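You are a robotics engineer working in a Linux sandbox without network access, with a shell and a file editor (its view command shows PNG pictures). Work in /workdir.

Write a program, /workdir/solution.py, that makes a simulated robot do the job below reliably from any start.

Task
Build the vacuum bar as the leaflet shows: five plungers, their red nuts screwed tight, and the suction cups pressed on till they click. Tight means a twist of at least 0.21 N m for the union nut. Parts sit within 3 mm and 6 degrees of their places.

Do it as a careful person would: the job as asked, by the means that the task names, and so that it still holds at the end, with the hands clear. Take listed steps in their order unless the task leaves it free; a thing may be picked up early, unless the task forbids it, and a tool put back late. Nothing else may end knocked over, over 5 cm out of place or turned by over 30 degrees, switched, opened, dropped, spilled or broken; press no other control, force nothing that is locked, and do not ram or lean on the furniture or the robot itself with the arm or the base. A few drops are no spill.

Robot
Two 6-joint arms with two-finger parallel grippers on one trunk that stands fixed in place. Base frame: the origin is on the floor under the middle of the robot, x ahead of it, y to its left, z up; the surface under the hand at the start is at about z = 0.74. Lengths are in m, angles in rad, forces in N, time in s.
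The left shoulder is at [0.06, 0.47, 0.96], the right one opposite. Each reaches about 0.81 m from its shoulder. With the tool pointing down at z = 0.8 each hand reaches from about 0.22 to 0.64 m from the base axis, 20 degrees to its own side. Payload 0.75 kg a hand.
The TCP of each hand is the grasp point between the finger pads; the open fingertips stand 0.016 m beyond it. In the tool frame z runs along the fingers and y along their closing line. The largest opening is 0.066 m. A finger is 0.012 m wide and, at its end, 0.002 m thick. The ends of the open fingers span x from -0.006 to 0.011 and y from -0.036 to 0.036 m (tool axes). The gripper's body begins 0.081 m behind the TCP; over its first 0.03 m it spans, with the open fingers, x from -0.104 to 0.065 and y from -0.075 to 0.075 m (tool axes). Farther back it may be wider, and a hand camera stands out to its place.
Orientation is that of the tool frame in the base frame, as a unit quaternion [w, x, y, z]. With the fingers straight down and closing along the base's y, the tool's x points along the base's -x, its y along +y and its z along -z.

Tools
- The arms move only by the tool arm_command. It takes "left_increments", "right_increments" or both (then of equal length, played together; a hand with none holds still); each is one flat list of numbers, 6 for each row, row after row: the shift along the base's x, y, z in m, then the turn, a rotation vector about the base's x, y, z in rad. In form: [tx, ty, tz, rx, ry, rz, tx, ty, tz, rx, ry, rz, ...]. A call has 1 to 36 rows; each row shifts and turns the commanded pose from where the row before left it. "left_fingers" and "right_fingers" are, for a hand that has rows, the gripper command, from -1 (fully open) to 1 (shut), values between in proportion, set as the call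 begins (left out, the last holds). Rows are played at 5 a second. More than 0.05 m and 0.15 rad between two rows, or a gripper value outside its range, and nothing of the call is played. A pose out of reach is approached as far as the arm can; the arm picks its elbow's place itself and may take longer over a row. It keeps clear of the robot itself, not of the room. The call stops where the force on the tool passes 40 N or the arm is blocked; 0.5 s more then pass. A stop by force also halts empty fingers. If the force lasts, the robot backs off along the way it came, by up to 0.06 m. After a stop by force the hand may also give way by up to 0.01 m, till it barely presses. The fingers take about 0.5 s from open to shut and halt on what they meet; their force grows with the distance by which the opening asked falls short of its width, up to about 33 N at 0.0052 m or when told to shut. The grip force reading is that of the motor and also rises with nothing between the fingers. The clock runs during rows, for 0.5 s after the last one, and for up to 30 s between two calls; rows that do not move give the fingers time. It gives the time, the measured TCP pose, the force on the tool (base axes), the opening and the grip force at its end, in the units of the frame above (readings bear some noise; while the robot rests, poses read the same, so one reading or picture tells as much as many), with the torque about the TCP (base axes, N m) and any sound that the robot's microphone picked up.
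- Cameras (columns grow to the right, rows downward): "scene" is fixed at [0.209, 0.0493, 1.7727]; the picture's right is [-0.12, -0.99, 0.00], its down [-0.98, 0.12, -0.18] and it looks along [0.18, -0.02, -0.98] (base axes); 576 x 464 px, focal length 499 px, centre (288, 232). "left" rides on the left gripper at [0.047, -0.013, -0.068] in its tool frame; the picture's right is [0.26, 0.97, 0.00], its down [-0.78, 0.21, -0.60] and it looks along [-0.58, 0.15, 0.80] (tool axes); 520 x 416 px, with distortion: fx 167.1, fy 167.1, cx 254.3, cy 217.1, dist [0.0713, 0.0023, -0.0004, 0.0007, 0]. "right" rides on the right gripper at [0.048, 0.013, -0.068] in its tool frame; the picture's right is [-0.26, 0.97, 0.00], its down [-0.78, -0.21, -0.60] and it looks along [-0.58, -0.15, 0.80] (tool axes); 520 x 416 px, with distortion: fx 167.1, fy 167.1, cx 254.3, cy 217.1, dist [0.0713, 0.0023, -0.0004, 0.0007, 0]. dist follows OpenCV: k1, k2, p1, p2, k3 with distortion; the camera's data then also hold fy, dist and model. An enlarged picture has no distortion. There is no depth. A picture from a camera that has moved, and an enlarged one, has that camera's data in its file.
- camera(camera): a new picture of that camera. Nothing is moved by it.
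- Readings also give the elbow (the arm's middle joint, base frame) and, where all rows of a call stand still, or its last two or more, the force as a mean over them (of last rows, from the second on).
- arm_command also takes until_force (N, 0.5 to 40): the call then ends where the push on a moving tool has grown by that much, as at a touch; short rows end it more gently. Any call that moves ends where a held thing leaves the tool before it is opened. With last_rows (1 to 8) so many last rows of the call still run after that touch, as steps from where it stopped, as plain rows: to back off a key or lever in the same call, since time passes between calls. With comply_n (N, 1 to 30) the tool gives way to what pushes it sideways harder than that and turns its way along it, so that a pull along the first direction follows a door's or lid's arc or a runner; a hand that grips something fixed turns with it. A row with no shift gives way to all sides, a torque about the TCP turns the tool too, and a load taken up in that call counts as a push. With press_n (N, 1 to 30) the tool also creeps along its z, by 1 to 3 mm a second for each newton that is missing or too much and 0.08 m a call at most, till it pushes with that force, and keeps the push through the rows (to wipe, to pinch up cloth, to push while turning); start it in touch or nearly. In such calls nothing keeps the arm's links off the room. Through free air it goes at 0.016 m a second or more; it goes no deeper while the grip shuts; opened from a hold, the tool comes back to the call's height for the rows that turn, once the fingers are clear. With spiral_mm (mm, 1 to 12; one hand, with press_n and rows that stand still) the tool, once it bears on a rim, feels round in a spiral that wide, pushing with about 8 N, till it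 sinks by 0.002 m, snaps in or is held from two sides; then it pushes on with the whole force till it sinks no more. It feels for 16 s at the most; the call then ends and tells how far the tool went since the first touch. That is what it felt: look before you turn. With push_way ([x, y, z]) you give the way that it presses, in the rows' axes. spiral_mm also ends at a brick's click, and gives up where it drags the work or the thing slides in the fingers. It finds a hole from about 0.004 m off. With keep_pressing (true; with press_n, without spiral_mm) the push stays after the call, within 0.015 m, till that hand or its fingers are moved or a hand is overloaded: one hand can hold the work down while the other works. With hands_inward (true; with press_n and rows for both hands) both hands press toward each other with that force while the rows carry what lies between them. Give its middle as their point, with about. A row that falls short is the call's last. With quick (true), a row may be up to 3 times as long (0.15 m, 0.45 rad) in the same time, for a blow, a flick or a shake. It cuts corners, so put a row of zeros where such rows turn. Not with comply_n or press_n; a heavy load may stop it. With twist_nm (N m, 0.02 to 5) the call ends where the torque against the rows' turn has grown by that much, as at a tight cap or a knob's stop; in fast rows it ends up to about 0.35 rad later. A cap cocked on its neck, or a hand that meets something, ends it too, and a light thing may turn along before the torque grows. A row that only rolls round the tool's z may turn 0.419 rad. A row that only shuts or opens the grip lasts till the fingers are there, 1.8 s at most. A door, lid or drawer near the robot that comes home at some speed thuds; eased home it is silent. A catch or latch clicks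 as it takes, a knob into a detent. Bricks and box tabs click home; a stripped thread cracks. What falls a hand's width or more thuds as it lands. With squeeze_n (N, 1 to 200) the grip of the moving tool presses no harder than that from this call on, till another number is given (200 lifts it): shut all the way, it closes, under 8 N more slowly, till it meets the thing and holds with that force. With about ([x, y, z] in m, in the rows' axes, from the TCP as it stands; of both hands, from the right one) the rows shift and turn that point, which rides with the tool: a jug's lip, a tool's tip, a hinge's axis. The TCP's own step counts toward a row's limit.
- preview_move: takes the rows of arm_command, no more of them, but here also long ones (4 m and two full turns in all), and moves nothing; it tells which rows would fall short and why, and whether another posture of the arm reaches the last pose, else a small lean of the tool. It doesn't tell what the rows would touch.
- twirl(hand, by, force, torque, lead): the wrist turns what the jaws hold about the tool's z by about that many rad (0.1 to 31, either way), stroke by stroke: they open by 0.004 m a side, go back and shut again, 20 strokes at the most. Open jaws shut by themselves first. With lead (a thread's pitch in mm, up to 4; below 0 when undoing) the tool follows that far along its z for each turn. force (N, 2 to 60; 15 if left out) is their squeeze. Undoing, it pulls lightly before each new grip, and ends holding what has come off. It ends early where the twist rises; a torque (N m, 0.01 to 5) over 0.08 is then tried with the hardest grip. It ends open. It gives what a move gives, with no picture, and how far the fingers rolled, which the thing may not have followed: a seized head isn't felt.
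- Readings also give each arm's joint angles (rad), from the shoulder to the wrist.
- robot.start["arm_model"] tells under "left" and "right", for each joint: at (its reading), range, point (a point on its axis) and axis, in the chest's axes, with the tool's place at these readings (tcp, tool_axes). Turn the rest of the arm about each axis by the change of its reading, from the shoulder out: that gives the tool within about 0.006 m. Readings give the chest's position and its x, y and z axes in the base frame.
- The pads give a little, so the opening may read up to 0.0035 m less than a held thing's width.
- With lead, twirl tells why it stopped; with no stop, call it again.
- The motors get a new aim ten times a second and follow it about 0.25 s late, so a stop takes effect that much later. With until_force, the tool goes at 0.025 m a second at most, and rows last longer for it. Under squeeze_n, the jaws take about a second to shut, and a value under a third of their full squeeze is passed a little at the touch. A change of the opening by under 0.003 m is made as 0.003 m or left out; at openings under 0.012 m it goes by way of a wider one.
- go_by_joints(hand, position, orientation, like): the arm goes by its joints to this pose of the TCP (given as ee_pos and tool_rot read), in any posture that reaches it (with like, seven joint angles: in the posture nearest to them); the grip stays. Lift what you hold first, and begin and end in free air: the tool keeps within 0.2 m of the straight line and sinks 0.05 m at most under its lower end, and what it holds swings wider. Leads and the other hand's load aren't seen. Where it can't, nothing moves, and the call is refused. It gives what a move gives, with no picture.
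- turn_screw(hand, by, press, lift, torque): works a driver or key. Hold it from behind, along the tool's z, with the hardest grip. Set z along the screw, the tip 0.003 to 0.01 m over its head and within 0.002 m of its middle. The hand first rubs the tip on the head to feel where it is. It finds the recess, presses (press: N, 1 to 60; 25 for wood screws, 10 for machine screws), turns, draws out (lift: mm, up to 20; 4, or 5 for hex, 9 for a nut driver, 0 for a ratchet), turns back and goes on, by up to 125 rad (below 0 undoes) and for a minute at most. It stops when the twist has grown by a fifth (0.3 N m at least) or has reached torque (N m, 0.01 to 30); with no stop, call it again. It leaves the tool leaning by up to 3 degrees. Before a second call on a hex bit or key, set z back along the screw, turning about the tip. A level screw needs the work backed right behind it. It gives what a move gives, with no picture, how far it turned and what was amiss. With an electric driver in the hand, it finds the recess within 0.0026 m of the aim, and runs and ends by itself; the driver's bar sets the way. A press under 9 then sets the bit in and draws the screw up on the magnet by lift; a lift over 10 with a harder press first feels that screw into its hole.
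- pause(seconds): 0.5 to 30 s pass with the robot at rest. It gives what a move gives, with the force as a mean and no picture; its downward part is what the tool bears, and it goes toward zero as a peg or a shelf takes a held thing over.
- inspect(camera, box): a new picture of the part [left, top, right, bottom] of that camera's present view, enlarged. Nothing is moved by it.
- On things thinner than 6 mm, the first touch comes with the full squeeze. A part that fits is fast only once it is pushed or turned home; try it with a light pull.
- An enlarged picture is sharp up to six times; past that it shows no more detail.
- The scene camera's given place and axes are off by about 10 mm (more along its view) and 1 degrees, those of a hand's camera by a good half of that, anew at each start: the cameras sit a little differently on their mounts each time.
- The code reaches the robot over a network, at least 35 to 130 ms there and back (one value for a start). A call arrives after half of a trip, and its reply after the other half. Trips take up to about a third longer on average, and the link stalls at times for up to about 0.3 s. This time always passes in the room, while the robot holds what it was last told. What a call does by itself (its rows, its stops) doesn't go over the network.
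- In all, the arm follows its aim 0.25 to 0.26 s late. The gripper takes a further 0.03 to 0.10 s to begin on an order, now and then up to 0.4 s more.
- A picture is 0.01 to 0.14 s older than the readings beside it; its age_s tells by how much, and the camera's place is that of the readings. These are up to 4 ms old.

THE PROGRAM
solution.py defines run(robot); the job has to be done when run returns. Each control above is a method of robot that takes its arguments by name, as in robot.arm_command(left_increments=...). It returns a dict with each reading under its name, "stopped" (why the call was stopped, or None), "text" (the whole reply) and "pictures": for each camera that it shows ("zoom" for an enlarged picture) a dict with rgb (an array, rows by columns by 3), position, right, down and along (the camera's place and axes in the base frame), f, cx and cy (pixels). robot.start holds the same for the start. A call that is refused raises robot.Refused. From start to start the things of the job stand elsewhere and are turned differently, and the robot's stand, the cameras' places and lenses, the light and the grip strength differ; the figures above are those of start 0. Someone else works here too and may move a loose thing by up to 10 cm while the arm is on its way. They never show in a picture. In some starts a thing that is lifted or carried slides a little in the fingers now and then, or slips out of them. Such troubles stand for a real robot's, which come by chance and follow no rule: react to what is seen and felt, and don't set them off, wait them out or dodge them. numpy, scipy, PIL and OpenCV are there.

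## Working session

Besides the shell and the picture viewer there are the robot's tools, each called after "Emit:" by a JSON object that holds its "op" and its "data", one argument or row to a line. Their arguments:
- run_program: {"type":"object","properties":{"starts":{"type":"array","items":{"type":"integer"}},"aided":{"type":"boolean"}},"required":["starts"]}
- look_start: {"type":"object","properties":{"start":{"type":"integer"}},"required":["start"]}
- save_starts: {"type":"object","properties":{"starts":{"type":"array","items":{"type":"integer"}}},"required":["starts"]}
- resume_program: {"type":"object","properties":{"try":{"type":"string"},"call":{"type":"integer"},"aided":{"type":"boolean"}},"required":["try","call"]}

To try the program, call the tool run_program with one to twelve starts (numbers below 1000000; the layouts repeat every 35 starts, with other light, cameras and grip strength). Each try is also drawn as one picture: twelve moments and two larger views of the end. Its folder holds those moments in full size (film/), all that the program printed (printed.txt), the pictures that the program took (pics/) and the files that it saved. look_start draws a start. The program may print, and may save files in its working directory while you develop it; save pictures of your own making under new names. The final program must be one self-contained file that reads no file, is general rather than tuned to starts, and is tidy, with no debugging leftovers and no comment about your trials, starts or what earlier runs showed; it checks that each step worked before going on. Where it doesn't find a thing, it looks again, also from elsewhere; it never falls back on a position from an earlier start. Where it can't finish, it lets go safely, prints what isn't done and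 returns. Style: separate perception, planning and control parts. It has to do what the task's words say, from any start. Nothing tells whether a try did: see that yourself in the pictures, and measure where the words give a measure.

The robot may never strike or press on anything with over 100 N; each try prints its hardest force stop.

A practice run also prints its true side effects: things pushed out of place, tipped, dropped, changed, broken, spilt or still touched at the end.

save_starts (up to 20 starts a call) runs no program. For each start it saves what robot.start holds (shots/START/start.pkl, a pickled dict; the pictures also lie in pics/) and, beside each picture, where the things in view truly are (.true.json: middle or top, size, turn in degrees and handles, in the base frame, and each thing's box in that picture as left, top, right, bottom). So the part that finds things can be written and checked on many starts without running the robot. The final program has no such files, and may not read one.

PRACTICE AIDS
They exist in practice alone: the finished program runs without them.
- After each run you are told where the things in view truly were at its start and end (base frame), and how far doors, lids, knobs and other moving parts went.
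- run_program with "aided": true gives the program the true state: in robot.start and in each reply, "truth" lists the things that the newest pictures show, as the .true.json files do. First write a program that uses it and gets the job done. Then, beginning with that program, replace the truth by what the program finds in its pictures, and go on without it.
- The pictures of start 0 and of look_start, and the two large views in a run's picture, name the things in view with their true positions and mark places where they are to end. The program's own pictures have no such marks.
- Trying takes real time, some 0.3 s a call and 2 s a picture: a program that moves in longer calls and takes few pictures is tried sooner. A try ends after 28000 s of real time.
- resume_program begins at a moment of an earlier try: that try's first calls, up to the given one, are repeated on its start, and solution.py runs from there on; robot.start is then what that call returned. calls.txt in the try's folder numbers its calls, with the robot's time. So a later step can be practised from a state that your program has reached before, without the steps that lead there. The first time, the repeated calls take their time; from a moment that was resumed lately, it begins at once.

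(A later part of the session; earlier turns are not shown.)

```bash
cd /workdir && cat src/h_world.py src/i_eye.py
```

```text
class Part:
    """A loose part. Its slots in the world's state hold x, y, its foot's level, and the table's height."""

    def __init__(self, shape, slots, axis):
        self.shape, self.slots, self.axis = shape, slots, axis

    def body(self, state):
        x, y, level, table = state[self.slots]
        return Body(self.shape, [x, y, table + level], self.axis)


class Fitting:
    """A part on a socket, its foot at some level above the bar."""

    def __init__(self, shape, stack, level):
        self.shape, self.stack, self.level, self.slots = shape, stack, level, stack.slots
        self.axis = UP
        self.turned = 0.0  # how far it has been screwed down
        self.fast = False  # whether it is known to be home for good
        self.straightenings = 0

    @property
    def tilt(self):
        return angle_between(self.axis, UP)

    def body(self, state):
        return Body(self.shape, self.stack.foot(state) + self.level * UP, self.axis)


class Stack:
    """A socket with all that is on it. Its slots hold the bar's x, y and yaw, and the table's height."""

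    def __init__(self, slots, number):
        self.slots, self.number, self.parts = slots, number, []

    @staticmethod
    def shape_of(parts):
        return SOCKET.carrying(tuple((part.shape, round(part.level, 4)) for part in parts)) if parts else SOCKET

    @property
    def shape(self):
        return self.shape_of(self.parts)

    @property
    def wanted(self):
        """The kind of part that goes on next, or None."""
        return (*ORDER, None)[len(self.parts)]

    def foot(self, state):
        x, y, yaw, table = state[self.slots]
        return [x, y, table + BAR_TOP] + (self.number - 2) * SOCKET_PITCH * heading(yaw)

    def body(self, state):
        return Body(self.shape, self.foot(state))

    def bearing(self, shape, level=None):
        """A part as it would sit on this socket: at a level, or else home."""
        return Fitting(shape, self, shape.home if level is None else level)


class World:
    """A Kalman filter over the errors of the arms and cameras and the places of the things.

    Each arm has a bias in its joints (offset, sag under load and scale), a camera that sits a
    little off its mount, and the rounding of its readings, which is drawn anew with each move.
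    """
    OFFSET, BIAS, MOUNT, ROUNDING = slice(0, 6), slice(0, 18), slice(18, 24), slice(24, 30)
    GATE = 20  # squared deviations beyond which a sighting is not of the thing expected

    def __init__(self, arms):
        self.arms = arms
        self.state, self.cover = np.zeros(0), np.zeros((0, 0))
        spread = np.r_[np.array([1.5, 1, 1.2, 3.2, 2.5, 3.5]) * DEG, np.array([0, 1, 3, 15, 15, 0]) * 1e-3,
                       np.array([10, 8, 8, 25, 18, 5]) * 1e-3, [7 * MM] * 3, [0.5 * DEG] * 3, [0.6e-3] * 6]
        self.slots = {name: self.extend(np.zeros(30), spread) for name in arms}
        self.table = self.extend([TABLE_Z], [1 * MM])[0]
        self.bar = self.extend([0.5, 0, np.pi / 2], [1, 1, 1])
        self.bar_known = self.bar_sure = False
        self.loose = []
        self.stacks = [Stack(np.r_[self.bar, self.table], number) for number in range(5)]
        self.floor_views = []  # (arm's name, joint angles, opening, mask of the bare table) of each wide picture

    def extend(self, values, spread):
        slots = len(self.state) + np.arange(len(values))
        self.state, self.cover = np.r_[self.state, values], np.pad(self.cover, (0, len(values)))
        self.reset(slots, values, spread)
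        return slots

    def reset(self, slots, values, spread):
        """Forgets all that was known of some quantities, and starts them afresh."""
        self.state[slots] = values
        self.cover[slots, :] = self.cover[:, slots] = 0
        self.loosen(slots, spread)

    def loosen(self, slots, spread):
        self.cover[slots, slots] += np.square(spread)

    def add_part(self, body, spread):
        slots = self.extend(body.foot - self.table_z * UP, [spread, spread, 0])
        self.loose.append(Part(body.shape, np.r_[slots, self.table], body.axis))
        return self.loose[-1]

    def parts(self, shape):
        return [part for part in self.loose if part.shape is shape]

    def missing(self, shape):
        """How many parts of a kind are neither fitted nor known to lie anywhere."""
        fitted = sum(fitting.shape is shape for stack in self.stacks for fitting in stack.parts)
        return max(len(self.stacks) - fitted - len(self.parts(shape)), 0)

    def unsettle(self, thing, spread):
        """Allows for a thing having been moved."""
        self.loosen(thing.slots[:3], [spread, spread, spread / 0.2 * (thing not in self.loose)])

    @property
    def table_z(self):
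        return self.state[self.table]

    def body(self, thing):
        return thing.body(self.state)

    def things(self):
        """All round things: the loose parts and the stacks."""
        return self.loose + self.stacks * self.bar_known

    def bodies(self, without=()):
        return [self.body(thing) for thing in self.things() if thing not in without]

    def bar_frame(self):
        x, y, yaw = self.state[self.bar]
        return Pose([x, y, self.table_z], about_z(yaw))

    def note_move(self, name, travel):
        self.reset(self.slots[name][self.ROUNDING], 0, np.full(6, 0.6e-3))
        self.loosen(self.slots[name][self.OFFSET], np.array([5, 5, 5, 12, 10, 6]) * 1e-4 * np.sqrt(np.abs(travel)))

    def offsets(self, name):
        return self.state[self.slots[name][self.OFFSET]]

    def bias(self, name, angles):
        """How far the joints truly stand from their motors."""
        return np.sum(self.state[self.slots[name][self.BIAS]].reshape(3, 6) * self.arms[name].influences(angles), 0)

    def tilt_spread(self, name, angles):
        """By how much a hand may lean otherwise than it is thought to."""
        arm, own = self.arms[name], self.slots[name][self.BIAS]
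        slopes = np.vstack(arm.influences(angles)[..., None] * arm.chain(angles)[2][:, :2])
        return float(np.sqrt(np.trace(slopes.T @ self.cover[np.ix_(own, own)] @ slopes)))

    def rounding(self, name):
        return self.state[self.slots[name][self.ROUNDING]]

    def true_angles(self, name, angles):
        return angles + self.bias(name, angles) + self.rounding(name)

    def mount(self, name):
        return self.arms[name].mount.nudged(self.state[self.slots[name][self.MOUNT]])

    def tool(self, name, angles):
        return self.arms[name].pose(self.true_angles(name, angles))

    def camera(self, name, angles):
        return self.tool(name, angles) @ self.mount(name)

    def predict(self, name, angles, things):
        """Where a camera should see the marks of some things, and how that depends on the state.

        A sighting is (x / z, y / z, log z) in the camera's frame.
        """
        arm, own = self.arms[name], self.slots[name]
        tool, points, axes = arm.chain(self.true_angles(name, angles))
        camera, influences = tool @ self.mount(name), arm.influences(angles)
        sightings, slopes = [], []
        for thing in things:
            mark = self.body(thing).mark
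            x, y, z = seen = camera.into(mark)
            z = max(z, 0.01)
            moves = np.zeros((len(self.state), 3))
            by_joint = np.cross(mark - points, axes) @ camera.R
            by_bias = np.vstack(influences[..., None] * by_joint)
            moves[own] = np.r_[by_bias, -np.eye(3), np.cross(seen, np.eye(3)), by_joint]
            for slot in thing.slots:
                nudged = self.state.copy()
                nudged[slot] += 1e-5
                moves[slot] = (thing.body(nudged).mark - mark) @ camera.R / 1e-5
            sightings.append([x / z, y / z, np.log(z)])
            slopes.append(np.array([[1, 0, -x / z], [0, 1, -y / z], [0, 0, 1]]) @ moves.T / z)
        return np.ravel(sightings), np.vstack(slopes)

    def match(self, name, angles, things, fits):
        """The largest set of (thing, fit) pairs that agree with the estimate and with each other."""
        if not things or not fits:
            return []
        sightings, slopes = self.predict(name, angles, things)
        slopes = slopes[np.arange(len(slopes)) % 3 < 2]
        seen = np.array([fit.sighting[:2] for fit in fits])
        noise = 4 * np.mean([fit.spread[0] for fit in fits]) ** 2 * np.eye(2)
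        alike = np.array([[thing.shape.name == fit.body.shape.name for fit in fits] for thing in things])

        def surprises(expected, cover):
            own = np.einsum("iaib->iab", cover.reshape(len(things), 2, -1, 2)) + noise
            gaps = seen - expected[:, None]
            return np.where(alike, np.einsum("ija,iab,ijb->ij", gaps, np.linalg.inv(own), gaps), np.inf)

        def grow(i, j, expected, cover):
            pairs, cost, table = [], 0, surprises(expected, cover)
            while table[i, j] < self.GATE:
                pairs, cost, rows = pairs + [(i, j)], cost + table[i, j] - self.GATE, slice(2 * i, 2 * i + 2)
                gain = cover[:, rows] @ np.linalg.inv(cover[rows, rows] + noise)
                expected = expected + (gain @ (seen[j] - expected[i])).reshape(-1, 2)
                cover = cover - gain @ cover[rows]
                table = surprises(expected, cover)
                for taken_thing, taken_fit in pairs:
                    table[taken_thing] = table[:, taken_fit] = np.inf
                i, j = np.unravel_index(table.argmin(), table.shape)
            return cost, pairs

        start = sightings.reshape(-1, 3)[:, :2], slopes @ self.cover @ slopes.T
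        _, best = min([grow(i, j, *start) for i, j in np.argwhere(surprises(*start) < self.GATE)], default=(0, []))
        return [(things[i], fits[j]) for i, j in best]

    def update(self, name, angles, pairs):
        """Takes in the (thing, fit) pairs of one picture."""
        if not pairs:
            return
        things, fits = zip(*pairs)
        seen = np.concatenate([fit.sighting for fit in fits])
        noise = np.diag(np.concatenate([fit.spread for fit in fits]) ** 2)
        before = self.state
        for _ in range(3):
            expected, slopes = self.predict(name, angles, things)
            gain = np.linalg.solve(slopes @ self.cover @ slopes.T + noise, slopes @ self.cover).T
            self.state = before + gain @ (seen - expected + slopes @ (self.state - before))
        self.shrink(gain, slopes, noise)

    def take_mount(self, name, change, information):
        """Takes in a measurement of a camera's place on its hand."""
        slots = self.slots[name][self.MOUNT]
        slopes, noise = np.eye(len(self.state))[slots], np.linalg.inv(information)
        gain = np.linalg.solve(slopes @ self.cover @ slopes.T + noise, slopes @ self.cover).T
        self.state = self.state + gain @ (change - self.state[slots])
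        self.shrink(gain, slopes, noise)

    def shrink(self, gain, slopes, noise):
        keep = np.eye(len(self.state)) - gain @ slopes
        self.cover = keep @ self.cover @ keep.T + gain @ noise @ gain.T


class Eye:
    """Looks through one hand's camera, and tells the world what it sees."""
    GOOD, CLEAR, SURE = 0.38, 0.45, 0.55  # scores of fits: enough for a known thing, for a new one, to look no further
    REACH = 10 * MM  # how far from its expected place a thing is sought in a close look

    def __init__(self, robot, world, hand):
        self.robot, self.world, self.hand = robot, world, hand
        self.lens = hand.arm.wide_view
        self.gains = white_balance(self.lens)
        self.calibrated = False

    def wide(self):
        return View(self.robot.camera(camera=self.hand.name)["pictures"][self.hand.name], self.gains)

    def zoom(self, points, margin):
        """An enlarged picture of some points (camera's frame) and a margin round them."""
        points = np.asarray(points)
        pixels = self.lens.project(np.vstack([points + margin * way for way in (X, Y, -X, -Y)]))
        low, high, size = pixels.min(0), pixels.max(0), self.lens.size
        half = size / 2 * np.clip(np.max((high - low) / size), 1 / 6, 0.7)
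        middle = np.clip((low + high) / 2, half, size - half)
        box = [int(round(value)) for value in np.r_[middle - half, middle + half]]
        return View(self.robot.inspect(camera=self.hand.name, box=box)["pictures"]["zoom"], self.gains)

    def zoom_on(self, bodies, margin):
        ends = [body.point(height) for body in bodies for height in (0, body.shape.height)]
        return self.zoom(ends, max(body.shape.radius for body in bodies) + margin)

    def expected(self, thing):
        """The body of a thing, in the camera's frame."""
        return self.world.body(thing).seen_from(self.hand.camera)

    def in_hand(self):
        """What the fingers hold, in the camera's frame."""
        return [self.hand.held.seen_from(self.world.mount(self.hand.name))] if self.hand.held else []

    def screen(self, bodies=(), bar=True):
        """A test for the points behind the fingers, the bar or some bodies (all in the camera's frame)."""
        tests = [finger_shadow(self.world.mount(self.hand.name), self.hand.gap)] + [body.hides for body in bodies]
        if bar and self.world.bar_known:
            tests.append(bar_shadow(self.hand.camera.inverse() @ self.world.bar_frame()))
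        return lambda points: np.any([test(points) for test in tests], axis=0)

    def screen_for(self, thing, more=()):
        """A test for the points of a thing that anything else hides."""
        camera, sight = self.hand.camera, unit(self.expected(thing).mark)
        others = [body.seen_from(camera) for body in self.world.bodies([thing])]
        near = [body for body in others if length(cross(sight, body.mark)) < 0.06]
        return self.screen(near + self.in_hand() + list(more), bar=isinstance(thing, Part))

    def believable(self, fit, share=0.5):
        return fit is not None and fit.score > self.GOOD and fit.share > share

    def clearest(self, fits, share=0.5):
        """The best of some fits, or None if even that isn't clear."""
        fits = [fit for fit in fits if self.believable(fit, share) and fit.score > self.CLEAR]
        return max(fits, key=lambda fit: fit.score, default=None)

    def match(self, things, fits):
        return self.world.match(self.hand.name, self.hand.angles, things, fits)

    def tell(self, pairs):
        self.world.update(self.hand.name, self.hand.angles, pairs)

    def calibrate(self):
        """Measures the camera's place on the hand by the fingers, at two openings."""
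        shots, nominal = [], self.hand.arm.mount
        for gap in (20 * MM, MAX_GAP):
            self.hand.grip(gap, rest=3)
            tips = nominal.into(np.vstack([finger_corners(self.hand.gap, side, back=20) for side in (-1, 1)]))
            shots += [(self.wide(), self.hand.gap), (self.zoom(tips, 14 * MM), self.hand.gap)]
        score, change, information = max((fit_mount(shots, nominal, np.r_[0, 0, depth, 0, 0, 0])
                                          for depth in (-12 * MM, 0, 12 * MM)), key=lambda fit: fit[0])
        if score > 0.5:
            self.world.take_mount(self.hand.name, change, information / 4)
            self.calibrated = True

    @property
    def doubt(self):
        """By how much the camera may lean otherwise than it is thought to."""
        return self.world.tilt_spread(self.hand.name, self.hand.angles)

    def locate_far(self, view, guesses, reach, hidden, lean_spread=0.0):
        """Locates a body whose distance is only as sure as the camera's lean."""
        doubt = self.doubt
        depth_spread = np.hypot(3 * MM, doubt * length(guesses[0].mark))
        return locate(view, guesses, reach, depth_spread, np.hypot(lean_spread, doubt), hidden)

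    def scan(self):
        """Measures the known things in a wide view, and takes a closer look at any new ones."""
        world, view = self.world, self.wide()
        self.sight_bar(view)
        camera, hidden, colours = self.hand.camera, self.screen(self.in_hand()), view.colours
        leads = find_leads(view, camera, world.table_z)
        guesses = [resting(shape, camera, point, world.table_z, [(UP, 0)])[0]
                   for shape, point in leads if shape is not PLUNGER]
        fits = [self.locate_far(view, [guess.seen_from(camera)], 4 * MM, hidden) for guess in guesses]
        upright = [part for part in world.loose if world.body(part).upright]
        self.tell(self.match(upright, [fit for fit in fits if self.clearest([fit], 0.8)]))
        bare = colours.table | colours.red | colours.blue
        world.floor_views.append((self.hand.name, self.hand.angles, self.hand.gap, bare))
        world.loose = [part for part in world.loose if not self.gone(part, view)]
        for shape, point in leads:
            in_the_way = length((point - self.hand.pose.p)[:2]) < 0.13
            if (world.missing(shape) or in_the_way) and not self.explained(shape, camera.into(point)):
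                self.examine(shape, camera.into(point))

    def fit_stacks(self, place):
        """Looks for the stacks of a bar at some (x, y, yaw, table's level). Returns the fits, and how many failed."""
        world, hidden = self.world, self.screen(self.in_hand(), bar=False)
        state = world.state.copy()
        state[world.stacks[0].slots] = place
        guesses = [stack.body(state).seen_from(self.hand.camera) for stack in world.stacks]
        guesses = [guess for guess in guesses if Outline(self.lens, guess, hidden).share > 0.8]
        if len(guesses) < 2:
            return [], 1
        view = self.zoom_on(guesses, 14 * MM)
        fits = [self.locate_far(view, [guess], 14 * MM, hidden) for guess in guesses]
        fits = [fit for fit in fits if self.believable(fit, 0.7)]
        return fits, len(guesses) - len(fits)

    def sight_bar(self, view):
        """Measures the bar by its stacks: where it should be, or else where its colours show in a wide view."""
        world = self.world
        place = world.state[world.stacks[0].slots]
        fits, failed = self.fit_stacks(place) if world.bar_known else ([], 1)
        if failed:
            steps = min(round(self.doubt / DEG), 4)
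            rough = find_bar(view, self.hand.camera, world.table_z + np.arange(-steps, steps + 1) * 10 * MM)
            if rough is not None and length((rough - place) * [1, 1, 0.14, 1]) > 10 * MM:
                fits, place = max((fits, place), (self.fit_stacks(rough)[0], rough), key=lambda pair: len(pair[0]))
        if len(fits) > 1:
            if not world.bar_known or len(self.match(world.stacks, fits)) < max(2, len(fits) - 1):
                world.reset(world.bar, place[:3], [0.02, 0.02, 0.1])
            world.bar_known = world.bar_sure = True
            self.tell(self.match(world.stacks, fits))

    def gone(self, part, view):
        """Whether the bare table shows where a part should be."""
        body = self.world.body(part)
        points = np.vstack([body.point(height) + 5 * MM * circle(6) for height in (5 * MM, body.shape.spot)])
        near = length(self.expected(part).mark) < 0.4
        return near and share_in(view, self.hand.camera, view.colours.table, points) == 1

    def explained(self, shape, point):
        """Whether a spot of colour (camera's frame) belongs to a known thing."""
        parts = self.world.loose + [part for stack in self.world.stacks for part in stack.parts]
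        bodies = [self.expected(part) for part in parts if part.shape is shape] + self.in_hand()
        return any(length(cross(unit(point), body.point(body.shape.spot))) < 0.018 for body in bodies)

    def examine(self, shape, point):
        """Enlarges a spot of colour (camera's frame), and adopts the part if it is one, however it lies."""
        camera, table_z = self.hand.camera, self.world.table_z
        view, hidden = self.zoom([point], 55 * MM if shape is PLUNGER else 32 * MM), self.screen()
        ends = [(UP, 0)] + [(-UP, shape.height)] * (shape is not PLUNGER)
        sides = [shape.on_side(azimuth) for azimuth in np.arange(0, 360, 10) * DEG]
        fits = []
        for poses, lean in ((ends, 0.0), (sides, 3 * DEG)):
            guesses = [body.seen_from(camera) for body in resting(shape, camera, camera.out(point), table_z, poses)]
            fits.append(self.locate_far(view, guesses, 4 * MM, hidden, lean))
        if self.clearest(fits):
            self.adopt(self.clearest(fits))

    def adopt(self, fit):
        """Enters a part that lies on the table into the world."""
        shape, camera = fit.body.shape, self.hand.camera
        seen = fit.body.placed_by(camera)
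        if seen.lying:
            axis, level = shape.on_side(azimuth_of(seen.axis))
        else:
            axis, level = (UP, 0) if seen.axis[2] > 0 else (-UP, shape.height)
        mark = on_level(camera, fit.body.mark, self.world.table_z + level + shape.mark * axis[2])
        self.tell([(self.world.add_part(seen.moved(mark, axis), 0.05), fit)])

    def shows(self, thing):
        """Whether enough of a thing should be in view for measuring it."""
        return Outline(self.lens, self.expected(thing), self.screen_for(thing)).share > 0.35

    def take(self, thing, fit):
        """Takes in a close fit. It has to be a clear one to show that a thing has moved."""
        if not self.believable(fit, 0.15):
            return False
        if not self.match([thing], [fit]):
            if fit.score * fit.share < 0.3:
                return False
            self.world.unsettle(thing, 10 * MM)
        self.tell([(thing, fit)])
        return True

    def sight(self, thing, view=None):
        """Measures a known thing closely. False if it isn't seen where it should be."""
        body, guess = self.world.body(thing), self.expected(thing)
        turns = np.arange(-2, 3) * 10 * DEG if body.lying else [0]
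        guesses = [guess.moved(guess.mark, (about_z(turn) @ body.axis) @ self.hand.camera.R) for turn in turns]
        fit = locate(view or self.zoom_on([guess], self.REACH), guesses, self.REACH, 4 * MM, body.lying * 4 * DEG,
                     self.screen_for(thing))
        if body.lying and self.believable(fit, 0.15):
            thing.axis, _ = thing.shape.on_side(azimuth_of(self.hand.camera.R @ fit.body.axis))
        return self.take(thing, fit)

    def sight_held(self, view=None, blockers=()):
        """Measures how the held part sits in the fingers. False if it isn't seen there."""
        mount, held = self.world.mount(self.hand.name), self.hand.held
        view = view or self.zoom_on(self.in_hand(), 8 * MM)
        hidden = self.screen([self.expected(thing) for thing in blockers], bar=False)
        forms = [held.squashed(share * Y) for share in (np.arange(4) * 0.055 if held.shape is CUP else [0])]
        fits = []
        for turns, reach, step in (([-6, 0, 6], 3 * MM, 1), (range(-88, 89, 8), 9 * MM, 2)):
            swings = [Pose(np.zeros(3), np.eye(3)).turned(turn * DEG * Y, PINCH) for turn in turns]
            guesses = [form.placed_by(mount.inverse() @ swing) for swing in swings for form in forms[::step]]
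            fits.append(locate(view, guesses, reach, reach / 2, 3 * DEG, hidden))
            fit = self.clearest(fits, 0.25)
            if fit and fit.score > self.SURE:
                break
        if fit:
            self.hand.held = fit.body.placed_by(mount)
        return fit is not None

    def sight_both(self, stack):
        """Measures the held part and a stack in one picture. False unless the stack is seen."""
        view = self.zoom_on(self.in_hand() + [self.expected(stack)], 4 * MM)
        self.sight_held(view, [stack])
        return self.sight(stack, view)

    def sight_top(self, stack, highest):
        """Measures the level of the nut or cup that tops a stack. False if it isn't seen there."""
        top, camera = stack.parts[-1], self.hand.camera
        shape, up = top.shape, camera.R[2]
        if shape is CUP:
            poses = [(shape.home + MM, axis) for axis in (UP, *(UP + 0.11 * circle(6)))]
        else:
            poses = [(level, UP) for level in np.arange(shape.home, highest + 6 * MM, 6 * MM)]
        guesses = [Body(shape, self.world.body(stack).point(level), axis).seen_from(camera) for level, axis in poses]
        view = self.zoom_on([self.expected(stack), guesses[-1]], self.REACH)
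        fit = locate(view, guesses, self.REACH, 4 * MM, 4 * DEG * (shape is CUP), self.screen_for(stack))
        if not self.believable(fit, 0.25):
            return False
        foot = fit.body.foot
        top.level = camera.out(foot)[2] - self.world.body(stack).foot[2]
        top.axis = camera.R @ fit.body.axis
        below = locate(view, [Body(stack.shape_of(stack.parts[:-1]), foot - top.level * up, up)], 4 * MM, 2 * MM,
                       hidden=self.screen_for(stack, [fit.body]))
        if self.believable(below, 0.25):
            outward = foot - (foot @ up) * up
            top.level = (foot * (below.body.foot @ outward) / (foot @ outward) - below.body.foot) @ up
        top.level = max(top.level, shape.home - MM)
        return self.take(top, fit)
```

```bash
cd /workdir && cat src/k_plan.py; cat w.py; cat harness.py; cat build.sh; cat lg
```

```text
# ======================================================================
# Planning: grasps and obstacles
# ======================================================================

HEADROOM = 0.15  # above the table: what the hand and its load keep to on their way
FINGER_ROOM = 16 * MM  # by which the fingers open wider than a part
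PINCH = np.array([2.5, 0, 11.5]) * MM  # where the fingers take a part, in the tool's frame


def pointing(azimuth, tilt):
    """The tool's axes with the fingers leaning toward an azimuth and the camera on the low side."""
    return about_z(azimuth) @ about_y(np.pi - tilt)


def grasp_of(shape, lean, pinch=PINCH):
    """A body in the tool's frame whose axis leans by some angle from the fingers'."""
    axis = -np.array([np.sin(lean), 0, np.cos(lean)])
    return Body(shape, pinch - shape.grip_height * axis, axis)


def lean_of(held):
    return float(np.arctan2(-held.axis[0], -held.axis[2]))


def hold_pose(held, target, closing):
    """The tool's pose that has a held body at the target, the fingers closing toward an azimuth."""
    R = axes_of(target.axis, heading(closing)) @ axes_of(held.axis, Y).T
    return Pose(target.foot - R @ held.foot, R)


def above_table(pose, table_z):
    """The pose, raised if the fingertips would touch the table."""
    tips = pose.out(np.vstack([finger_corners(0, side, back=0) for side in (-1, 1)]))
    return pose.shifted(max(table_z + 0.8 * MM - tips[:, 2].min(), 0) * UP)


def block(xs, ys, zs, spacing):
    """Points that fill a box, given in millimetres."""
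    lines = [np.linspace(low, high, int(np.ceil((high - low) / spacing)) + 1) for low, high in (xs, ys, zs)]
    return np.array(list(itertools.product(*lines))) * MM


def hand_points(camera_y):
    return np.vstack([block((-24, 24), (-77, 77), (-105, -81), 12),  # the fingers' rail
                      block((30, 63), (camera_y - 10, camera_y + 10), (-92, -81), 11),  # the camera's bracket
                      block((42, 60), (camera_y - 10, camera_y + 10), (-68, -68), 10),  # the camera
                      block((-104, -55), (-25, 25), (-140, -92), 13),  # the box opposite
                      block((-30, 30), (-30, 30), (-225, -105), 30)])


HAND_BODY = {"left": hand_points(-13), "right": hand_points(13)}


def finger_points(gap):
    points = np.vstack([block((max(-2 - 0.345 * back, -28), min(8 + 0.204 * back, 28)),
                              (0.09 * back, min(1.6 + 0.432 * back, 30)), (16 - back, 16 - back), 10)
                        for back in (0, 6, 12, 19, 27, 35, 44, 53, 62, 72, 84)]) + gap / 2 * Y
    return np.vstack([points, points * [1, -1, 1]])


class Obstacles:
    """How high things stand on the table, cell by cell."""
    CELL, CORNER, SIZE = 2 * MM, np.array([0.0, -0.66]), (450, 720)
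    MARGINS = np.array([2, 4, 6, 8, 12, 16]) * MM
    BARE, UNSEEN = -1, -0.5  # in place of a height
    FLAT_THINGS = 20 * MM  # the height taken for whatever else covers the table

    def __init__(self, table_z, ground, bodies):
        self.table_z = table_z
        self.heights = ground.copy()
        ring = circle(12)
        for body in bodies:
            for radius, height in body.shape.rims:
                middle = body.point(height)
                self.raise_to(middle + radius * ring, middle[2] + radius * length(body.axis[:2]) - table_z)
        self.ceilings = [np.maximum(cv2.dilate(self.heights, disc(margin / self.CELL)) + 0.4 * margin,
                                    cv2.dilate(self.heights, disc(0.5 * margin / self.CELL)) + margin)
                         for margin in self.MARGINS]

    @classmethod
    def cells(cls, points):
        """The rows and columns of some points."""
        cells = np.clip(np.round((points[..., :2] - cls.CORNER) / cls.CELL), 0, np.subtract(cls.SIZE, 1)).astype(int)
        return cells[..., 0], cells[..., 1]

    @classmethod
    def grid(cls, z, stride=1):
        places = np.moveaxis(np.mgrid[:cls.SIZE[0]:stride, :cls.SIZE[1]:stride], 0, -1) * cls.CELL + cls.CORNER
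        return np.dstack([places, np.full(places.shape[:2], z)])

    @classmethod
    def ground(cls, world):
        """The heights of the bar and of all else that isn't a part."""
        coarse = cls.grid(world.table_z, 2)
        bare, seen = np.zeros((2, *coarse.shape[:2]), bool)
        for name, angles, gap, mask in world.floor_views:
            camera, lens = world.camera(name, angles), world.arms[name].wide_view
            near = ~bare & (np.linalg.norm(coarse - camera.p, axis=-1) < 0.45)
            bare[near] = share_in(lens, camera, mask, coarse[near][:, None]) > 0
            near &= ~seen
            points = camera.into(coarse[near])
            seen[near] = (lens.contains(lens.project(points)) & ~finger_shadow(world.mount(name), gap)(points)
                          & ~bar_shadow(camera.inverse() @ world.bar_frame())(points))
        covered, seen = (np.uint8(mask).repeat(2, 0).repeat(2, 1) for mask in (seen & ~bare, seen | bare))
        covered &= cv2.dilate(cv2.erode(covered, disc(14 * MM / cls.CELL)), disc(20 * MM / cls.CELL))
        along, beyond, _ = np.moveaxis(world.bar_frame().into(cls.grid(0)) * [1, -1, 1], -1, 0)
        inward = cv2.distanceTransform(covered, cv2.DIST_L2, 3) * cls.CELL
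        leaflet = (beyond > 0.15) * (np.abs(along) < 0.35) * np.clip(2.5 * (inward - 20 * MM), 0, 0.25)
        heights = np.where(covered, cls.FLAT_THINGS + leaflet * world.bar_known, np.where(seen, cls.BARE, cls.UNSEEN))
        heights[(np.abs(np.abs(along) - 151 * MM) < 16 * MM) & (np.abs(beyond) < 46 * MM)] = cls.FLAT_THINGS
        heights[(np.abs(along) < 185 * MM) & (np.abs(beyond) < 21 * MM)] = BAR_TOP
        return heights.astype(np.float32)

    def raise_to(self, outline, height):
        rows, columns = self.cells(outline)
        patch = self.heights[rows.min():rows.max() + 1, columns.min():columns.max() + 1]
        corners = np.int32(np.c_[columns - columns.min(), rows - rows.min()])
        inside = cv2.fillConvexPoly(np.zeros(patch.shape, np.uint8), corners, 1) > 0
        patch[inside] = np.maximum(patch[inside], height)

    def clearance(self, name, poses, gap):
        """The margin by which a hand, in each of an array of poses, clears everything."""
        points = np.vstack([HAND_BODY[name], finger_points(gap)]) @ np.swapaxes(poses.R, -1, -2) + poses.p[:, None]
        cells, levels = self.cells(points), points[..., 2] - self.table_z
        passed = np.sum([np.all(levels > ceiling[cells], 1) for ceiling in self.ceilings], 0)
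        over_table = np.maximum(levels[:, :len(HAND_BODY[name])].min(1) - 5 * MM, 0)
        return np.minimum(np.r_[0, self.MARGINS][passed], over_table)

    def room(self):
        """Each cell's distance from the nearest thing or edge of the table."""
        return cv2.distanceTransform(np.uint8(self.heights == self.BARE), cv2.DIST_L2, 3) * self.CELL


# ======================================================================
# Planning: which hand takes which part where
# ======================================================================

class Planner:
    """Weighs the ways of holding and carrying things."""
    LEANS = np.arange(-180, 180, 5) * DEG
    CLOSINGS = np.arange(-180, 180, 5) * DEG
    REGRASP = 6.0  # the cost of setting a part down on the way
    STRAINED = 40.0  # the cost of a hold that is only just possible
    HOPELESS = 1e3

    def __init__(self, world):
        self.world = world
        self.mapped, self.heights = None, None
        self.unrest = 0.0  # chance in the costs, so that a way that failed isn't chosen for ever
        self.chance = np.random.default_rng(0)

    @property
    def ground(self):
        known = len(self.world.floor_views), tuple(np.round(self.world.state[self.world.bar] / [1, 1, 5] / MM))
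        if known != self.mapped:
            self.mapped, self.heights = known, Obstacles.ground(self.world)
        return self.heights

    def obstacles(self, without=(), more=()):
        return Obstacles(self.world.table_z, self.ground, self.world.bodies(without) + list(more))

    def route(self, name, start, goal, held):
        """Joint angles that lead from above one pose to above another, over everything between."""
        arm = self.world.arms[name]
        ceiling = self.world.table_z + np.maximum(cv2.dilate(self.ground, disc(8)), HEADROOM)
        load = [held.foot, held.point(held.shape.height)] if held else []
        points = np.vstack([HAND_BODY[name], finger_points(MAX_GAP / 2)] + load)

        def over(pose):
            outer = pose.out(points)
            return arm.within_reach(pose.shifted(max(np.max(ceiling[Obstacles.cells(outer)] - outer[:, 2]), 0) * UP))

        first, last = arm.angles(over(start)), arm.angles(over(goal))
        path = np.linspace(first, last, int(np.max(np.abs(last - first) / [1, 1, 1, 2, 2, 2]) / 0.068) + 2)
        for angles in itertools.chain(path[1:-1], path[1:-1]):
            angles[:3] = arm.angles(over(arm.pose(angles)))[:3]
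        return path

    def closings(self, body):
        return azimuth_of(body.axis) + np.array([-0.5, 0.5]) * np.pi if body.lying else self.CLOSINGS

    def costs(self, name, body, obstacles, rise, leans=LEANS, pinch=PINCH):
        """The cost of holding a body, by lean and closing direction. The hand has to be able to rise from there."""
        arm, shape = self.world.arms[name], body.shape
        outer = np.array([axes_of(body.axis, heading(closing)) for closing in self.closings(body)])
        inner = np.array([axes_of(grasp_of(shape, lean).axis, Y).T for lean in leans])
        R = outer @ inner[:, None]
        poses = Pose(body.point(shape.grip_height) - R @ pinch, R)
        angles = arm.angles(poses)
        readings = angles - self.world.offsets(name)
        span = np.maximum(*(np.linalg.norm(arm.stretch(poses.shifted(step * UP)), axis=-1) for step in (0, rise)))
        tilt = np.arccos(np.clip(-R[..., 2, 2], -1, 1))
        spare = np.minimum(readings - arm.limits[:, 0], arm.limits[:, 1] - readings + [0, 0.08, 0, 0, 0, 0]).min(-1)
        roll, bend = np.abs(readings[..., 3]), readings[..., 4]
        excess = np.max([(tilt - 52 * DEG) / (14 * DEG), (span - arm.reach) / (5 * MM), (0.2 - span) / 0.02,
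                         (0.35 - bend) / 0.12, (roll - 1.9) / 0.4, (0.12 - spare) / 0.03], 0)  # 1 at the very limit
        usable, clearance = excess < 1, np.zeros(tilt.shape)
        gap = shape.grip_width + FINGER_ROOM
        clearance[usable] = obstacles.clearance(name, Pose(poses.p[usable], R[usable]), gap)
        pressing = shape is CUP and body.foot[2] > self.world.table_z + BAR_TOP
        cost = (((tilt / (28 * DEG)) ** 2 * np.where(R[..., 2, 0] > 0, 2, 1) + 0.5 * roll ** 2) * (1 + pressing)
                + 0.025 * readings[..., 5] ** 4 + 5 * np.maximum(0.7 - bend, 0) ** 2
                + np.maximum(1 + (span - arm.reach) / 0.025, 0) ** 2
                + 8 * (1 - clearance / Obstacles.MARGINS[-1]) ** 2
                + self.STRAINED * ((excess > 0) * (1 + excess) + (clearance < 3 * MM))
                + self.unrest * self.chance.random(len(leans))[:, None])
        return np.where(clearance > 0, cost, np.inf)

    def task(self, target):
        """For a loose part, a part to be fitted or a resting body: the body, its obstacles and the rise."""
        if isinstance(target, Body):
            return target, self.obstacles(), 0.04
        if isinstance(target, Part):
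            return self.world.body(target), self.obstacles([target]), 0.04
        return self.world.body(target), self.obstacles([target.stack]), target.stack.shape.height - target.level + 0.015

    def table(self, body, obstacles, rise):
        """The least cost of holding a body, by hand and lean."""
        return np.array([self.costs(name, body, obstacles, rise).min(1) for name in HANDS])

    def closing(self, name, target, lean):
        """The best closing direction for a hand that holds the target at a lean."""
        body, obstacles, rise = self.task(target)
        costs = self.costs(name, body, obstacles, rise, [lean])[0]
        if np.isinf(costs.min()):
            raise Mishap(f"the {name} hand has no room for the {body.shape.name}")
        return self.closings(body)[costs.argmin()]

    def rests(self, shape, obstacles, lying):
        """Some bodies at free places where a part could be set down."""
        room, places = obstacles.room(), Obstacles.grid(self.world.table_z)
        far = np.array([np.linalg.norm((places - arm.shoulder)[..., :2], axis=-1) for arm in self.world.arms.values()])
        spots = []
        for distances in (far.max(0), far[0], far[1]):
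            merit = np.where(room > 32 * MM, 2 * np.minimum(room, 0.06) - np.abs(distances - 0.42), -np.inf)
            for _ in range(4):
                if np.isfinite(merit.max()):
                    spots.append(places[np.unravel_index(merit.argmax(), merit.shape)])
                    merit[np.linalg.norm(places - spots[-1], axis=-1) < 0.06] = -np.inf
        poses = [(UP, 0)] + [shape.on_side(azimuth) for azimuth in np.arange(0, 360, 30) * DEG if lying]
        return [Body(shape, spot + level * UP - shape.height / 2 * axis * [1, 1, 0], axis)
                for spot in spots for axis, level in poses]

    def nearest_rest(self, name, held):
        """The easiest place for a hand to get rid of what it holds."""
        obstacles = self.obstacles()
        rests = self.rests(held.shape, obstacles, lying=abs(lean_of(held)) > 45 * DEG)
        return min(rests, key=lambda body: self.costs(name, body, obstacles, 0.04, [lean_of(held)]).min())

    def next_move(self, shape, stacks):
        """What to carry next: (hand's name, lean, part, the fitting it becomes or the body it rests as), or None."""
        parts, obstacles = self.world.parts(shape), self.obstacles()
        fittings = [stack.bearing(shape) for stack in stacks]
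        rests = self.rests(shape, obstacles, not all(self.world.body(part).upright for part in parts))
        targets = fittings + rests
        sources = np.array([self.table(*self.task(part)) for part in parts])
        tables = np.array([self.table(*self.task(fitting)) for fitting in fittings]
                          + [self.table(body, obstacles, 0.04) for body in rests])
        steps = np.array([(table + tables).min((1, 2)) for table in tables[len(fittings):]]).reshape(-1, len(targets))
        onward = np.full((len(targets), len(fittings)), np.inf)  # from each target on to each socket
        np.fill_diagonal(onward, 0)
        for _ in range(3):
            onward[len(fittings):] = self.REGRASP + (steps[..., None] + onward).min(1)
        ways = (sources[:, None] + tables).min((2, 3))[..., None] + onward  # by part, first target and socket
        totals = np.minimum(ways.min(1), self.HOPELESS)
        pairs = [pair for pair in zip(*linear_sum_assignment(totals)) if totals[pair] < self.HOPELESS]
        if not pairs:
            return None
        part, socket = max(pairs, key=lambda pair: tables[pair[1]].min() - 0.3 * sources[pair[0]].min())
        target = ways[part, :, socket].argmin()
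        hand, lean = np.unravel_index((sources[part] + tables[target]).argmin(), tables[target].shape)
        return HANDS[hand], self.LEANS[lean], parts[part], targets[target]

    def regrasp(self, fitting):
        """How to take hold of a part that isn't home on its socket: (hand's name, lean)."""
        costs = self.table(*self.task(fitting)) + self.table(*self.task(fitting.stack.bearing(fitting.shape)))
        hand, lean = np.unravel_index(costs.argmin(), costs.shape)
        return HANDS[hand], self.LEANS[lean]

    def early_move(self):
        """Like next_move, for a part that the things on the bar would later put out of reach. None if there is none."""
        world = self.world
        finished = [world.body(stack.bearing(shape)) for stack in world.stacks for shape in ORDER]
        for part in world.parts(NUT) + world.parts(CUP):
            body = world.body(part)
            later = self.table(body, self.obstacles([part], finished), 0.04).min()
            if later < self.REGRASP:
                continue
            now, obstacles = self.table(*self.task(part)), self.obstacles(more=finished)
            rests = self.rests(part.shape, obstacles, not body.upright)
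            ways = np.array([now + self.table(rest, obstacles, 0.04) for rest in rests])
            if rests and ways.min() < later - 1:
                rest, hand, lean = np.unravel_index(ways.argmin(), ways.shape)
                return HANDS[hand], self.LEANS[lean], part, rests[rest]
        return None

    def strokes(self, nut):
        """How to screw a nut down: (hand's name, grasp, the first and last closing direction of a stroke)."""
        body, obstacles = self.world.body(nut.stack.bearing(NUT)), self.obstacles([nut.stack])
        best = 0, None
        for name, lean in itertools.product(HANDS, np.arange(0, 61, 5) * DEG):
            pinch = PINCH if lean else PINCH * [0.3, 1, 1]
            costs = self.costs(name, body, obstacles, 0.02, [lean], pinch)[0]
            for usable, worth in ((costs < self.STRAINED, 1), (np.isfinite(costs), 0.2)):
                for last in np.flatnonzero(usable & ~np.roll(usable, 1)):
                    arc = (np.roll(usable, -last).argmin() - 1) * (self.CLOSINGS[1] - self.CLOSINGS[0])
                    merit = worth * (arc - 30 * DEG) * (1 - lean / (100 * DEG))
                    if merit > best[0]:
                        best = merit, (name, grasp_of(NUT, lean, pinch), self.CLOSINGS[last] + np.array([arc, 0]))
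        if best[1] is None:
            raise Mishap("no hand can turn the nut")
        return best[1]
# ---------------- logging wrapper ----------------
def _fmt(v):
    if isinstance(v, Part): return 'Part(%s)' % v.shape.name
    if isinstance(v, Fitting): return 'Fit(%s,%d,%.1f)' % (v.shape.name, v.stack.number, v.level * 1000)
    if isinstance(v, Stack): return 'Stack(%d,%d)' % (v.number, len(v.parts))
    if isinstance(v, Body): return 'Body(%s,%s,%s)' % (v.shape.name, v.foot * 1000, (v.axis / DEG).round(1))
    if isinstance(v, Shape): return v.name
    if isinstance(v, Pose): return 'Pose(%s)' % (v.p * 1000)
    if isinstance(v, (float, np.floating)): return '%.4g' % v
    if isinstance(v, (tuple, list)): return '(' + ','.join(_fmt(x) for x in v[:6]) + ')'
    if isinstance(v, np.ndarray): return 'arr%s' % (v.shape,) if v.size > 6 else str(v.round(3).tolist())
    if callable(v) or isinstance(v, (View, Fit)): return '.'
    return str(v)
DEPTH = [0]
def trace(cls, name, before=True, after=None):
    f = getattr(cls, name)
    @functools.wraps(f)
    def g(self, *a, **k):
        who = getattr(self, 'name', None) or getattr(getattr(self, 'hand', None), 'name', ' ')
        head = ' ' * DEPTH[0] + who[0] + '.' + name + _fmt(a)
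        if before: log(head); DEPTH[0] += 1
        try: r = f(self, *a, **k)
        finally:
            if before: DEPTH[0] -= 1
        if not before or r is not None or after: log(head if not before else ' ' * DEPTH[0] + name, '->', _fmt(r), after(self, r, *a) if after else '')
        return r
    setattr(cls, name, g)
for _n in [n for n in vars(Worker) if n[0] != '_' and callable(getattr(Worker, n)) and n not in ('view_pose', 'holding', 'level', 'travel', 'rise', 'confirm', 'check_held', 'check_grip', 'tight', 'fitting_pose', 'turn', 'check_top', 'sight_top', 'seize', 'release', 'park', 'look_from', 'cup_on_tip', 'turn_upright')]: trace(Worker, _n)
for _n in ('next_move', 'early_move', 'strokes', 'regrasp'): trace(Planner, _n, False)
trace(Job, 'recover', False)
trace(Worker, 'cup_on_tip', False, lambda s, r, st, *a: 'aside %s' % ((s.hand.pose.out(s.hand.held.foot) - s.world.body(st).foot) * 1000))
def _held(s, r, *a):
    h = s.hand.held
    return 'pinch %s axis %s sq %.2f tilt %s' % ((h.point(h.shape.grip_height) - PINCH) * 1000, np.array([lean_of(h), h.axis[1]]) / DEG, length(h.squash), (s.hand.pose.R @ h.axis)[:2] / DEG) + ' ' + SCORE[0] if h else ''
def _world(s, r, *a):
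    w = s.world
    return '%s bar %s %s off %s tz %.1f' % (''.join(p.shape.name[0] for p in w.loose), w.state[w.bar] * [1000, 1000, 1 / DEG], w.bar_sure, w.offsets(s.hand.name) / DEG, w.table_z * 1000)
trace(Eye, 'sight_held', False, _held)
trace(Eye, 'scan', False, _world)
trace(Eye, 'calibrate', False, lambda s, r: s.world.state[s.world.slots[s.hand.name][18:21]] * 1000)
trace(Eye, 'adopt', False, lambda s, r, *a: _fmt(s.world.body(s.world.loose[-1])) + ' %.2f' % a[0].score)
trace(Eye, 'sight_top', False, lambda s, r, st, *a: '%s tilt %.1f %s bar %s' % (_fmt(st.parts[-1]), st.parts[-1].tilt / DEG, ' '.join(SCORE[2::-1]), s.world.state[s.world.bar] * [1000, 1000, 1 / DEG]))
_believable = Eye.believable
SCORE = ['']
def believable(self, fit, *a):
    SCORE[:] = ['%.2f/%.2f' % (fit.score, fit.share) if fit else 'nofit'] + SCORE[:2]
    return _believable(self, fit, *a)
Eye.believable = believable
_sight = Eye.sight
def sight(self, thing, *a, **k):
    b = self.world.body(thing).foot - self.hand.pose.out(PINCH)
    r = _sight(self, thing, *a, **k)
    log(' ' * DEPTH[0] + 'sight', _fmt(thing), r, SCORE[0], 'rel', (self.world.body(thing).foot - self.hand.pose.out(PINCH)) * 1000, 'chg', (self.world.body(thing).foot - self.hand.pose.out(PINCH) - b) * 1000)
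    return r
Eye.sight = sight
_play = Hand.play
GOAL = [None]
def play(self, path, *a, **k):
    GOAL[0] = self.arm.pose(path[-1])
    return _play(self, path, *a, **k)
Hand.play = play
_command = Hand.command
def command(self, rows, gap=None, **o):
    _command(self, rows, gap, **o); r = self.reply; P = self.pose
    e = '' if GOAL[0] is None else 'e %s' % ((P.out(PINCH) - GOAL[0].out(PINCH)) @ about_z(self.angles[0]) * 1000); GOAL[0] = None
    log(' ' * DEPTH[0] + '.', self.name[0], 't%.0f n%d' % (r['t'], len(rows)), 'p', P.out(PINCH) * 1000, e, 'az %.0f' % (azimuth_of(P.R[:, 1]) / DEG), 'F', self.reading('contact_force'), 'T %.2f gap %.1f' % (self.twist, self.gap * 1000), r['stopped'] or '', r.get('heard') or '', 'REACH' if 'out of reach' in r['text'] else '', ' '.join('%s=%s' % kv for kv in o.items()))
Hand.command = command
_step = Job.step
def step(self):
    if not self.survey: checkpoint(self, 't %.0f %s' % (max(w.hand.reply['t'] for w in self.workers.values()), [len(s.parts) for s in self.world.stacks]))
    return _step(self)
Job.step = step
_print = print
SAID = []
def print(*a):
    log('PRINT', *a); SAID.append(' '.join(map(str, a)))
    if SAID[-1].startswith('Going') and SAID.count(SAID[-1]) > 5: raise RuntimeError('stuck')
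    if not SAID[-1].startswith('Going'): _print(*a)
_run = run
RESUME = None
def _go(robot):
    if RESUME:
        job = restore(RESUME, robot)
        Job.__new__ = lambda cls, *a: job
        Job.__init__ = lambda self, *a: None
    _run(robot)
    log('END'); _print(len(SAID), 'mishaps')
run = guarded(_go)
# ---------------- development harness ----------------
import pickle, time, traceback, os, sys
np.set_printoptions(precision=1, suppress=True, linewidth=220, formatter={'float': lambda v: '%.1f' % v})
_LOG = open('out.txt', 'w')
CALLS = [0]
def log(*a):
    _LOG.write('[%d] ' % CALLS[0] + ' '.join(('%.2f' % v if isinstance(v, float) else str(v)) for v in a) + '\n'); _LOG.flush()
class Spy:
    def __init__(s, robot):
        s.robot = robot; s.start = robot.start; s.Refused = robot.Refused; s.f = open('log.pkl', 'wb'); s.truth = robot.start.get('truth')
        pickle.dump(('start', {}, robot.start), s.f)
    def __getattr__(s, name):
        if name.startswith('__'): raise AttributeError(name)
        def call(**kw):
            r = getattr(s.robot, name)(**kw); CALLS[0] += 1
            q = dict(r); q['pictures'] = {c: {k: v for k, v in p.items() if k != 'rgb'} for c, p in r.get('pictures', {}).items()}
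            pickle.dump((name, kw, q), s.f); s.f.flush()
            if r.get('truth'): s.truth = r['truth']
            return r
        return call
def overlay(view, bodies, hidden=None, size=300, text=''):
    px = [Outline(view, b, hidden).pixels for b in bodies]; A = np.vstack(px)
    if not len(A): return
    c = (A.min(0) + A.max(0)) / 2; r = (A.max(0) - A.min(0)).max() * 0.65 + 8
    s = size / 2 / r; M = np.array([[-s, 0, size / 2 + s * c[0]], [0, -s, size / 2 + s * c[1]]])
    im = cv2.warpAffine((255 * (view.rgb[..., ::-1] / 255.) ** 0.75).astype(np.uint8), M, (size, size), flags=cv2.INTER_CUBIC)
    for p in -A * s + M[:, 2]: cv2.circle(im, tuple(np.round(p * 16).astype(int)), 10, (255, 0, 255), -1, cv2.LINE_AA, 4)
    cv2.putText(im, text, (2, 12), 0, 0.42, (0, 255, 255), 1, cv2.LINE_AA)
    return im
_locate = locate
_N = [0]
def locate(view, guesses, reach, depth_spread, lean_spread=0.0, hidden=None, **kw):
    fit = _locate(view, guesses, reach, depth_spread, lean_spread, hidden, **kw)
    if fit is not None and view.f > 200:
        _N[0] += 1
        im = overlay(view, [fit.body], hidden, text='%d %s %.2f %.2f' % (CALLS[0], fit.body.shape.name, fit.score, fit.share))
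        if im is not None: cv2.imwrite('fit_%04d_%04d.jpg' % (CALLS[0], _N[0]), im)
    return fit
def show(hand, tag='', goal=None):
    r = hand.reply; P = hand.pose
    e = '' if goal is None else 'miss %s %s' % (P.step_to(goal)[:3] * 1000, P.step_to(goal)[3:] / DEG)
    log(tag, hand.name[0], 'p', P.p * 1000, e, 'F', hand.reading('contact_force'), 'Tz %.2f' % (hand.reading('wrist_torque') @ P.R[:, 2]), 'gap %.1f' % (hand.gap * 1000), 'gf', r[hand.name + '_finger_force'], r['stopped'] or '', *[k + '=' + str(v) for k, v in r.items() if not k.startswith(('left_', 'right_', 'chest', 'pictures', 'text', 'stopped', 'truth', 'left joints', 'right joints', 'arm_model'))])
class _Keep(pickle.Pickler):
    def persistent_id(s, o):
        if isinstance(o, Spy): return 'robot'
        if isinstance(o, Shape): return o.name
        if isinstance(o, type) and o.__name__ == 'Refused': return 'Refused'
    def reducer_override(s, o):
        if isinstance(o, type) and globals().get(o.__name__) is o and o.__module__ == __name__: return (eval, ('__import__("builtins").SOL[%r]' % o.__name__,))
        return NotImplemented
def checkpoint(obj, tag):
    with open('state_%d.pkl' % CALLS[0], 'wb') as f: _Keep(f).dump((CALLS[0], obj))
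    log('CHECKPOINT', tag)
def restore(path, robot):
    import builtins; builtins.SOL = globals()
    u = pickle.Unpickler(open(path, 'rb'))
    class U(pickle.Unpickler):
        def persistent_load(s, k): return robot if k == 'robot' else robot.Refused if k == 'Refused' else {x.name: x for x in (PLUNGER, NUT, CUP, SOCKET)}[k]
    CALLS[0], obj = U(open(path, 'rb')).load()
    return obj
def guarded(f):
    def run(robot):
        try: f(Spy(robot))
        except Exception: log('CRASH', traceback.format_exc()); print('crash')
    return run
#!/bin/sh
# build.sh -> final program;  build.sh exp.py -> program + harness + experiment
cd /workdir
if [ -n "$1" ]; then cat src/[a-z]_*.py harness.py "$@" > solution.py; else cat src/[a-z]_*.py > solution.py; fi
python3 -m py_compile solution.py && wc -l solution.py
#!/bin/sh
# lg run from to [width]
awk -F'[][]' -v a=$2 -v b=$3 '$2>=a && $2<=b' /workdir/runs/$1/out.txt | sed 's/  */ /g' | cut -c1-${4:-150}
```

```bash
cd /workdir && grep -H "PRINT" runs/019_start*/out.txt | sed 's#runs/019_##; s#/out.txt##' | cut -c1-120
```

```text
start10:[879] PRINT Done: all plungers are in, their nuts tight and their cups on.
start11:[336] PRINT Going on after: a nut isn't where it was
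start11:[757] PRINT Going on after: a cup wouldn't go on
start11:[847] PRINT Going on after: a cup wouldn't go on
start11:[958] PRINT Done: all plungers are in, their nuts tight and their cups on.
start12:[415] PRINT Going on after: the left arm stopped: stopped in row 2 (left hand): the held thing left the tool; th
start12:[822] PRINT Done: all plungers are in, their nuts tight and their cups on.
start13:[531] PRINT Going on after: the bar isn't where it was
start13:[1002] PRINT Going on after: a cup isn't where it was
start13:[1045] PRINT Done: all plungers are in, their nuts tight and their cups on.
start14:[736] PRINT Done: all plungers are in, their nuts tight and their cups on.
start15:[600] PRINT Going on after: a nut doesn't go down its thread
start15:[939] PRINT Going on after: a cup wouldn't go on
start15:[1045] PRINT Going on after: a cup wouldn't go on
start15:[1085] PRINT Done: all plungers are in, their nuts tight and their cups on.
start16:[869] PRINT Done: all plungers are in, their nuts tight and their cups on.
start2:[228] PRINT Going on after: a nut wouldn't go on
start2:[1010] PRINT Going on after: a cup wouldn't go on
start2:[1077] PRINT Going on after: a cup wouldn't go on
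start2:[1159] PRINT Going on after: a cup wouldn't go on
start2:[1234] PRINT Going on after: a cup wouldn't go on
start2:[1355] PRINT Going on after: a cup wouldn't go on
start2:[1438] PRINT Done: all plungers are in, their nuts tight and their cups on.
start5:[802] PRINT Done: all plungers are in, their nuts tight and their cups on.
start6:[340] PRINT Going on after: lost sight of the socket
start6:[495] PRINT Going on after: lost sight of the socket
start6:[643] PRINT Going on after: a cup isn't where it was
start6:[757] PRINT Going on after: a cup wouldn't go on
start6:[988] PRINT Going on after: a cup wouldn't go on
start6:[1028] PRINT Done: all plungers are in, their nuts tight and their cups on.
start7:[257] PRINT Going on after: a nut isn't where it was
start7:[651] PRINT Going on after: a cup wouldn't go on
start7:[814] PRINT Going on after: a cup wouldn't go on
start7:[968] PRINT Done: all plungers are in, their nuts tight and their cups on.
start8:[720] PRINT Going on after: a cup wouldn't go on
start8:[822] PRINT Going on after: the bar isn't where it was
start8:[989] PRINT Done: all plungers are in, their nuts tight and their cups on.
```

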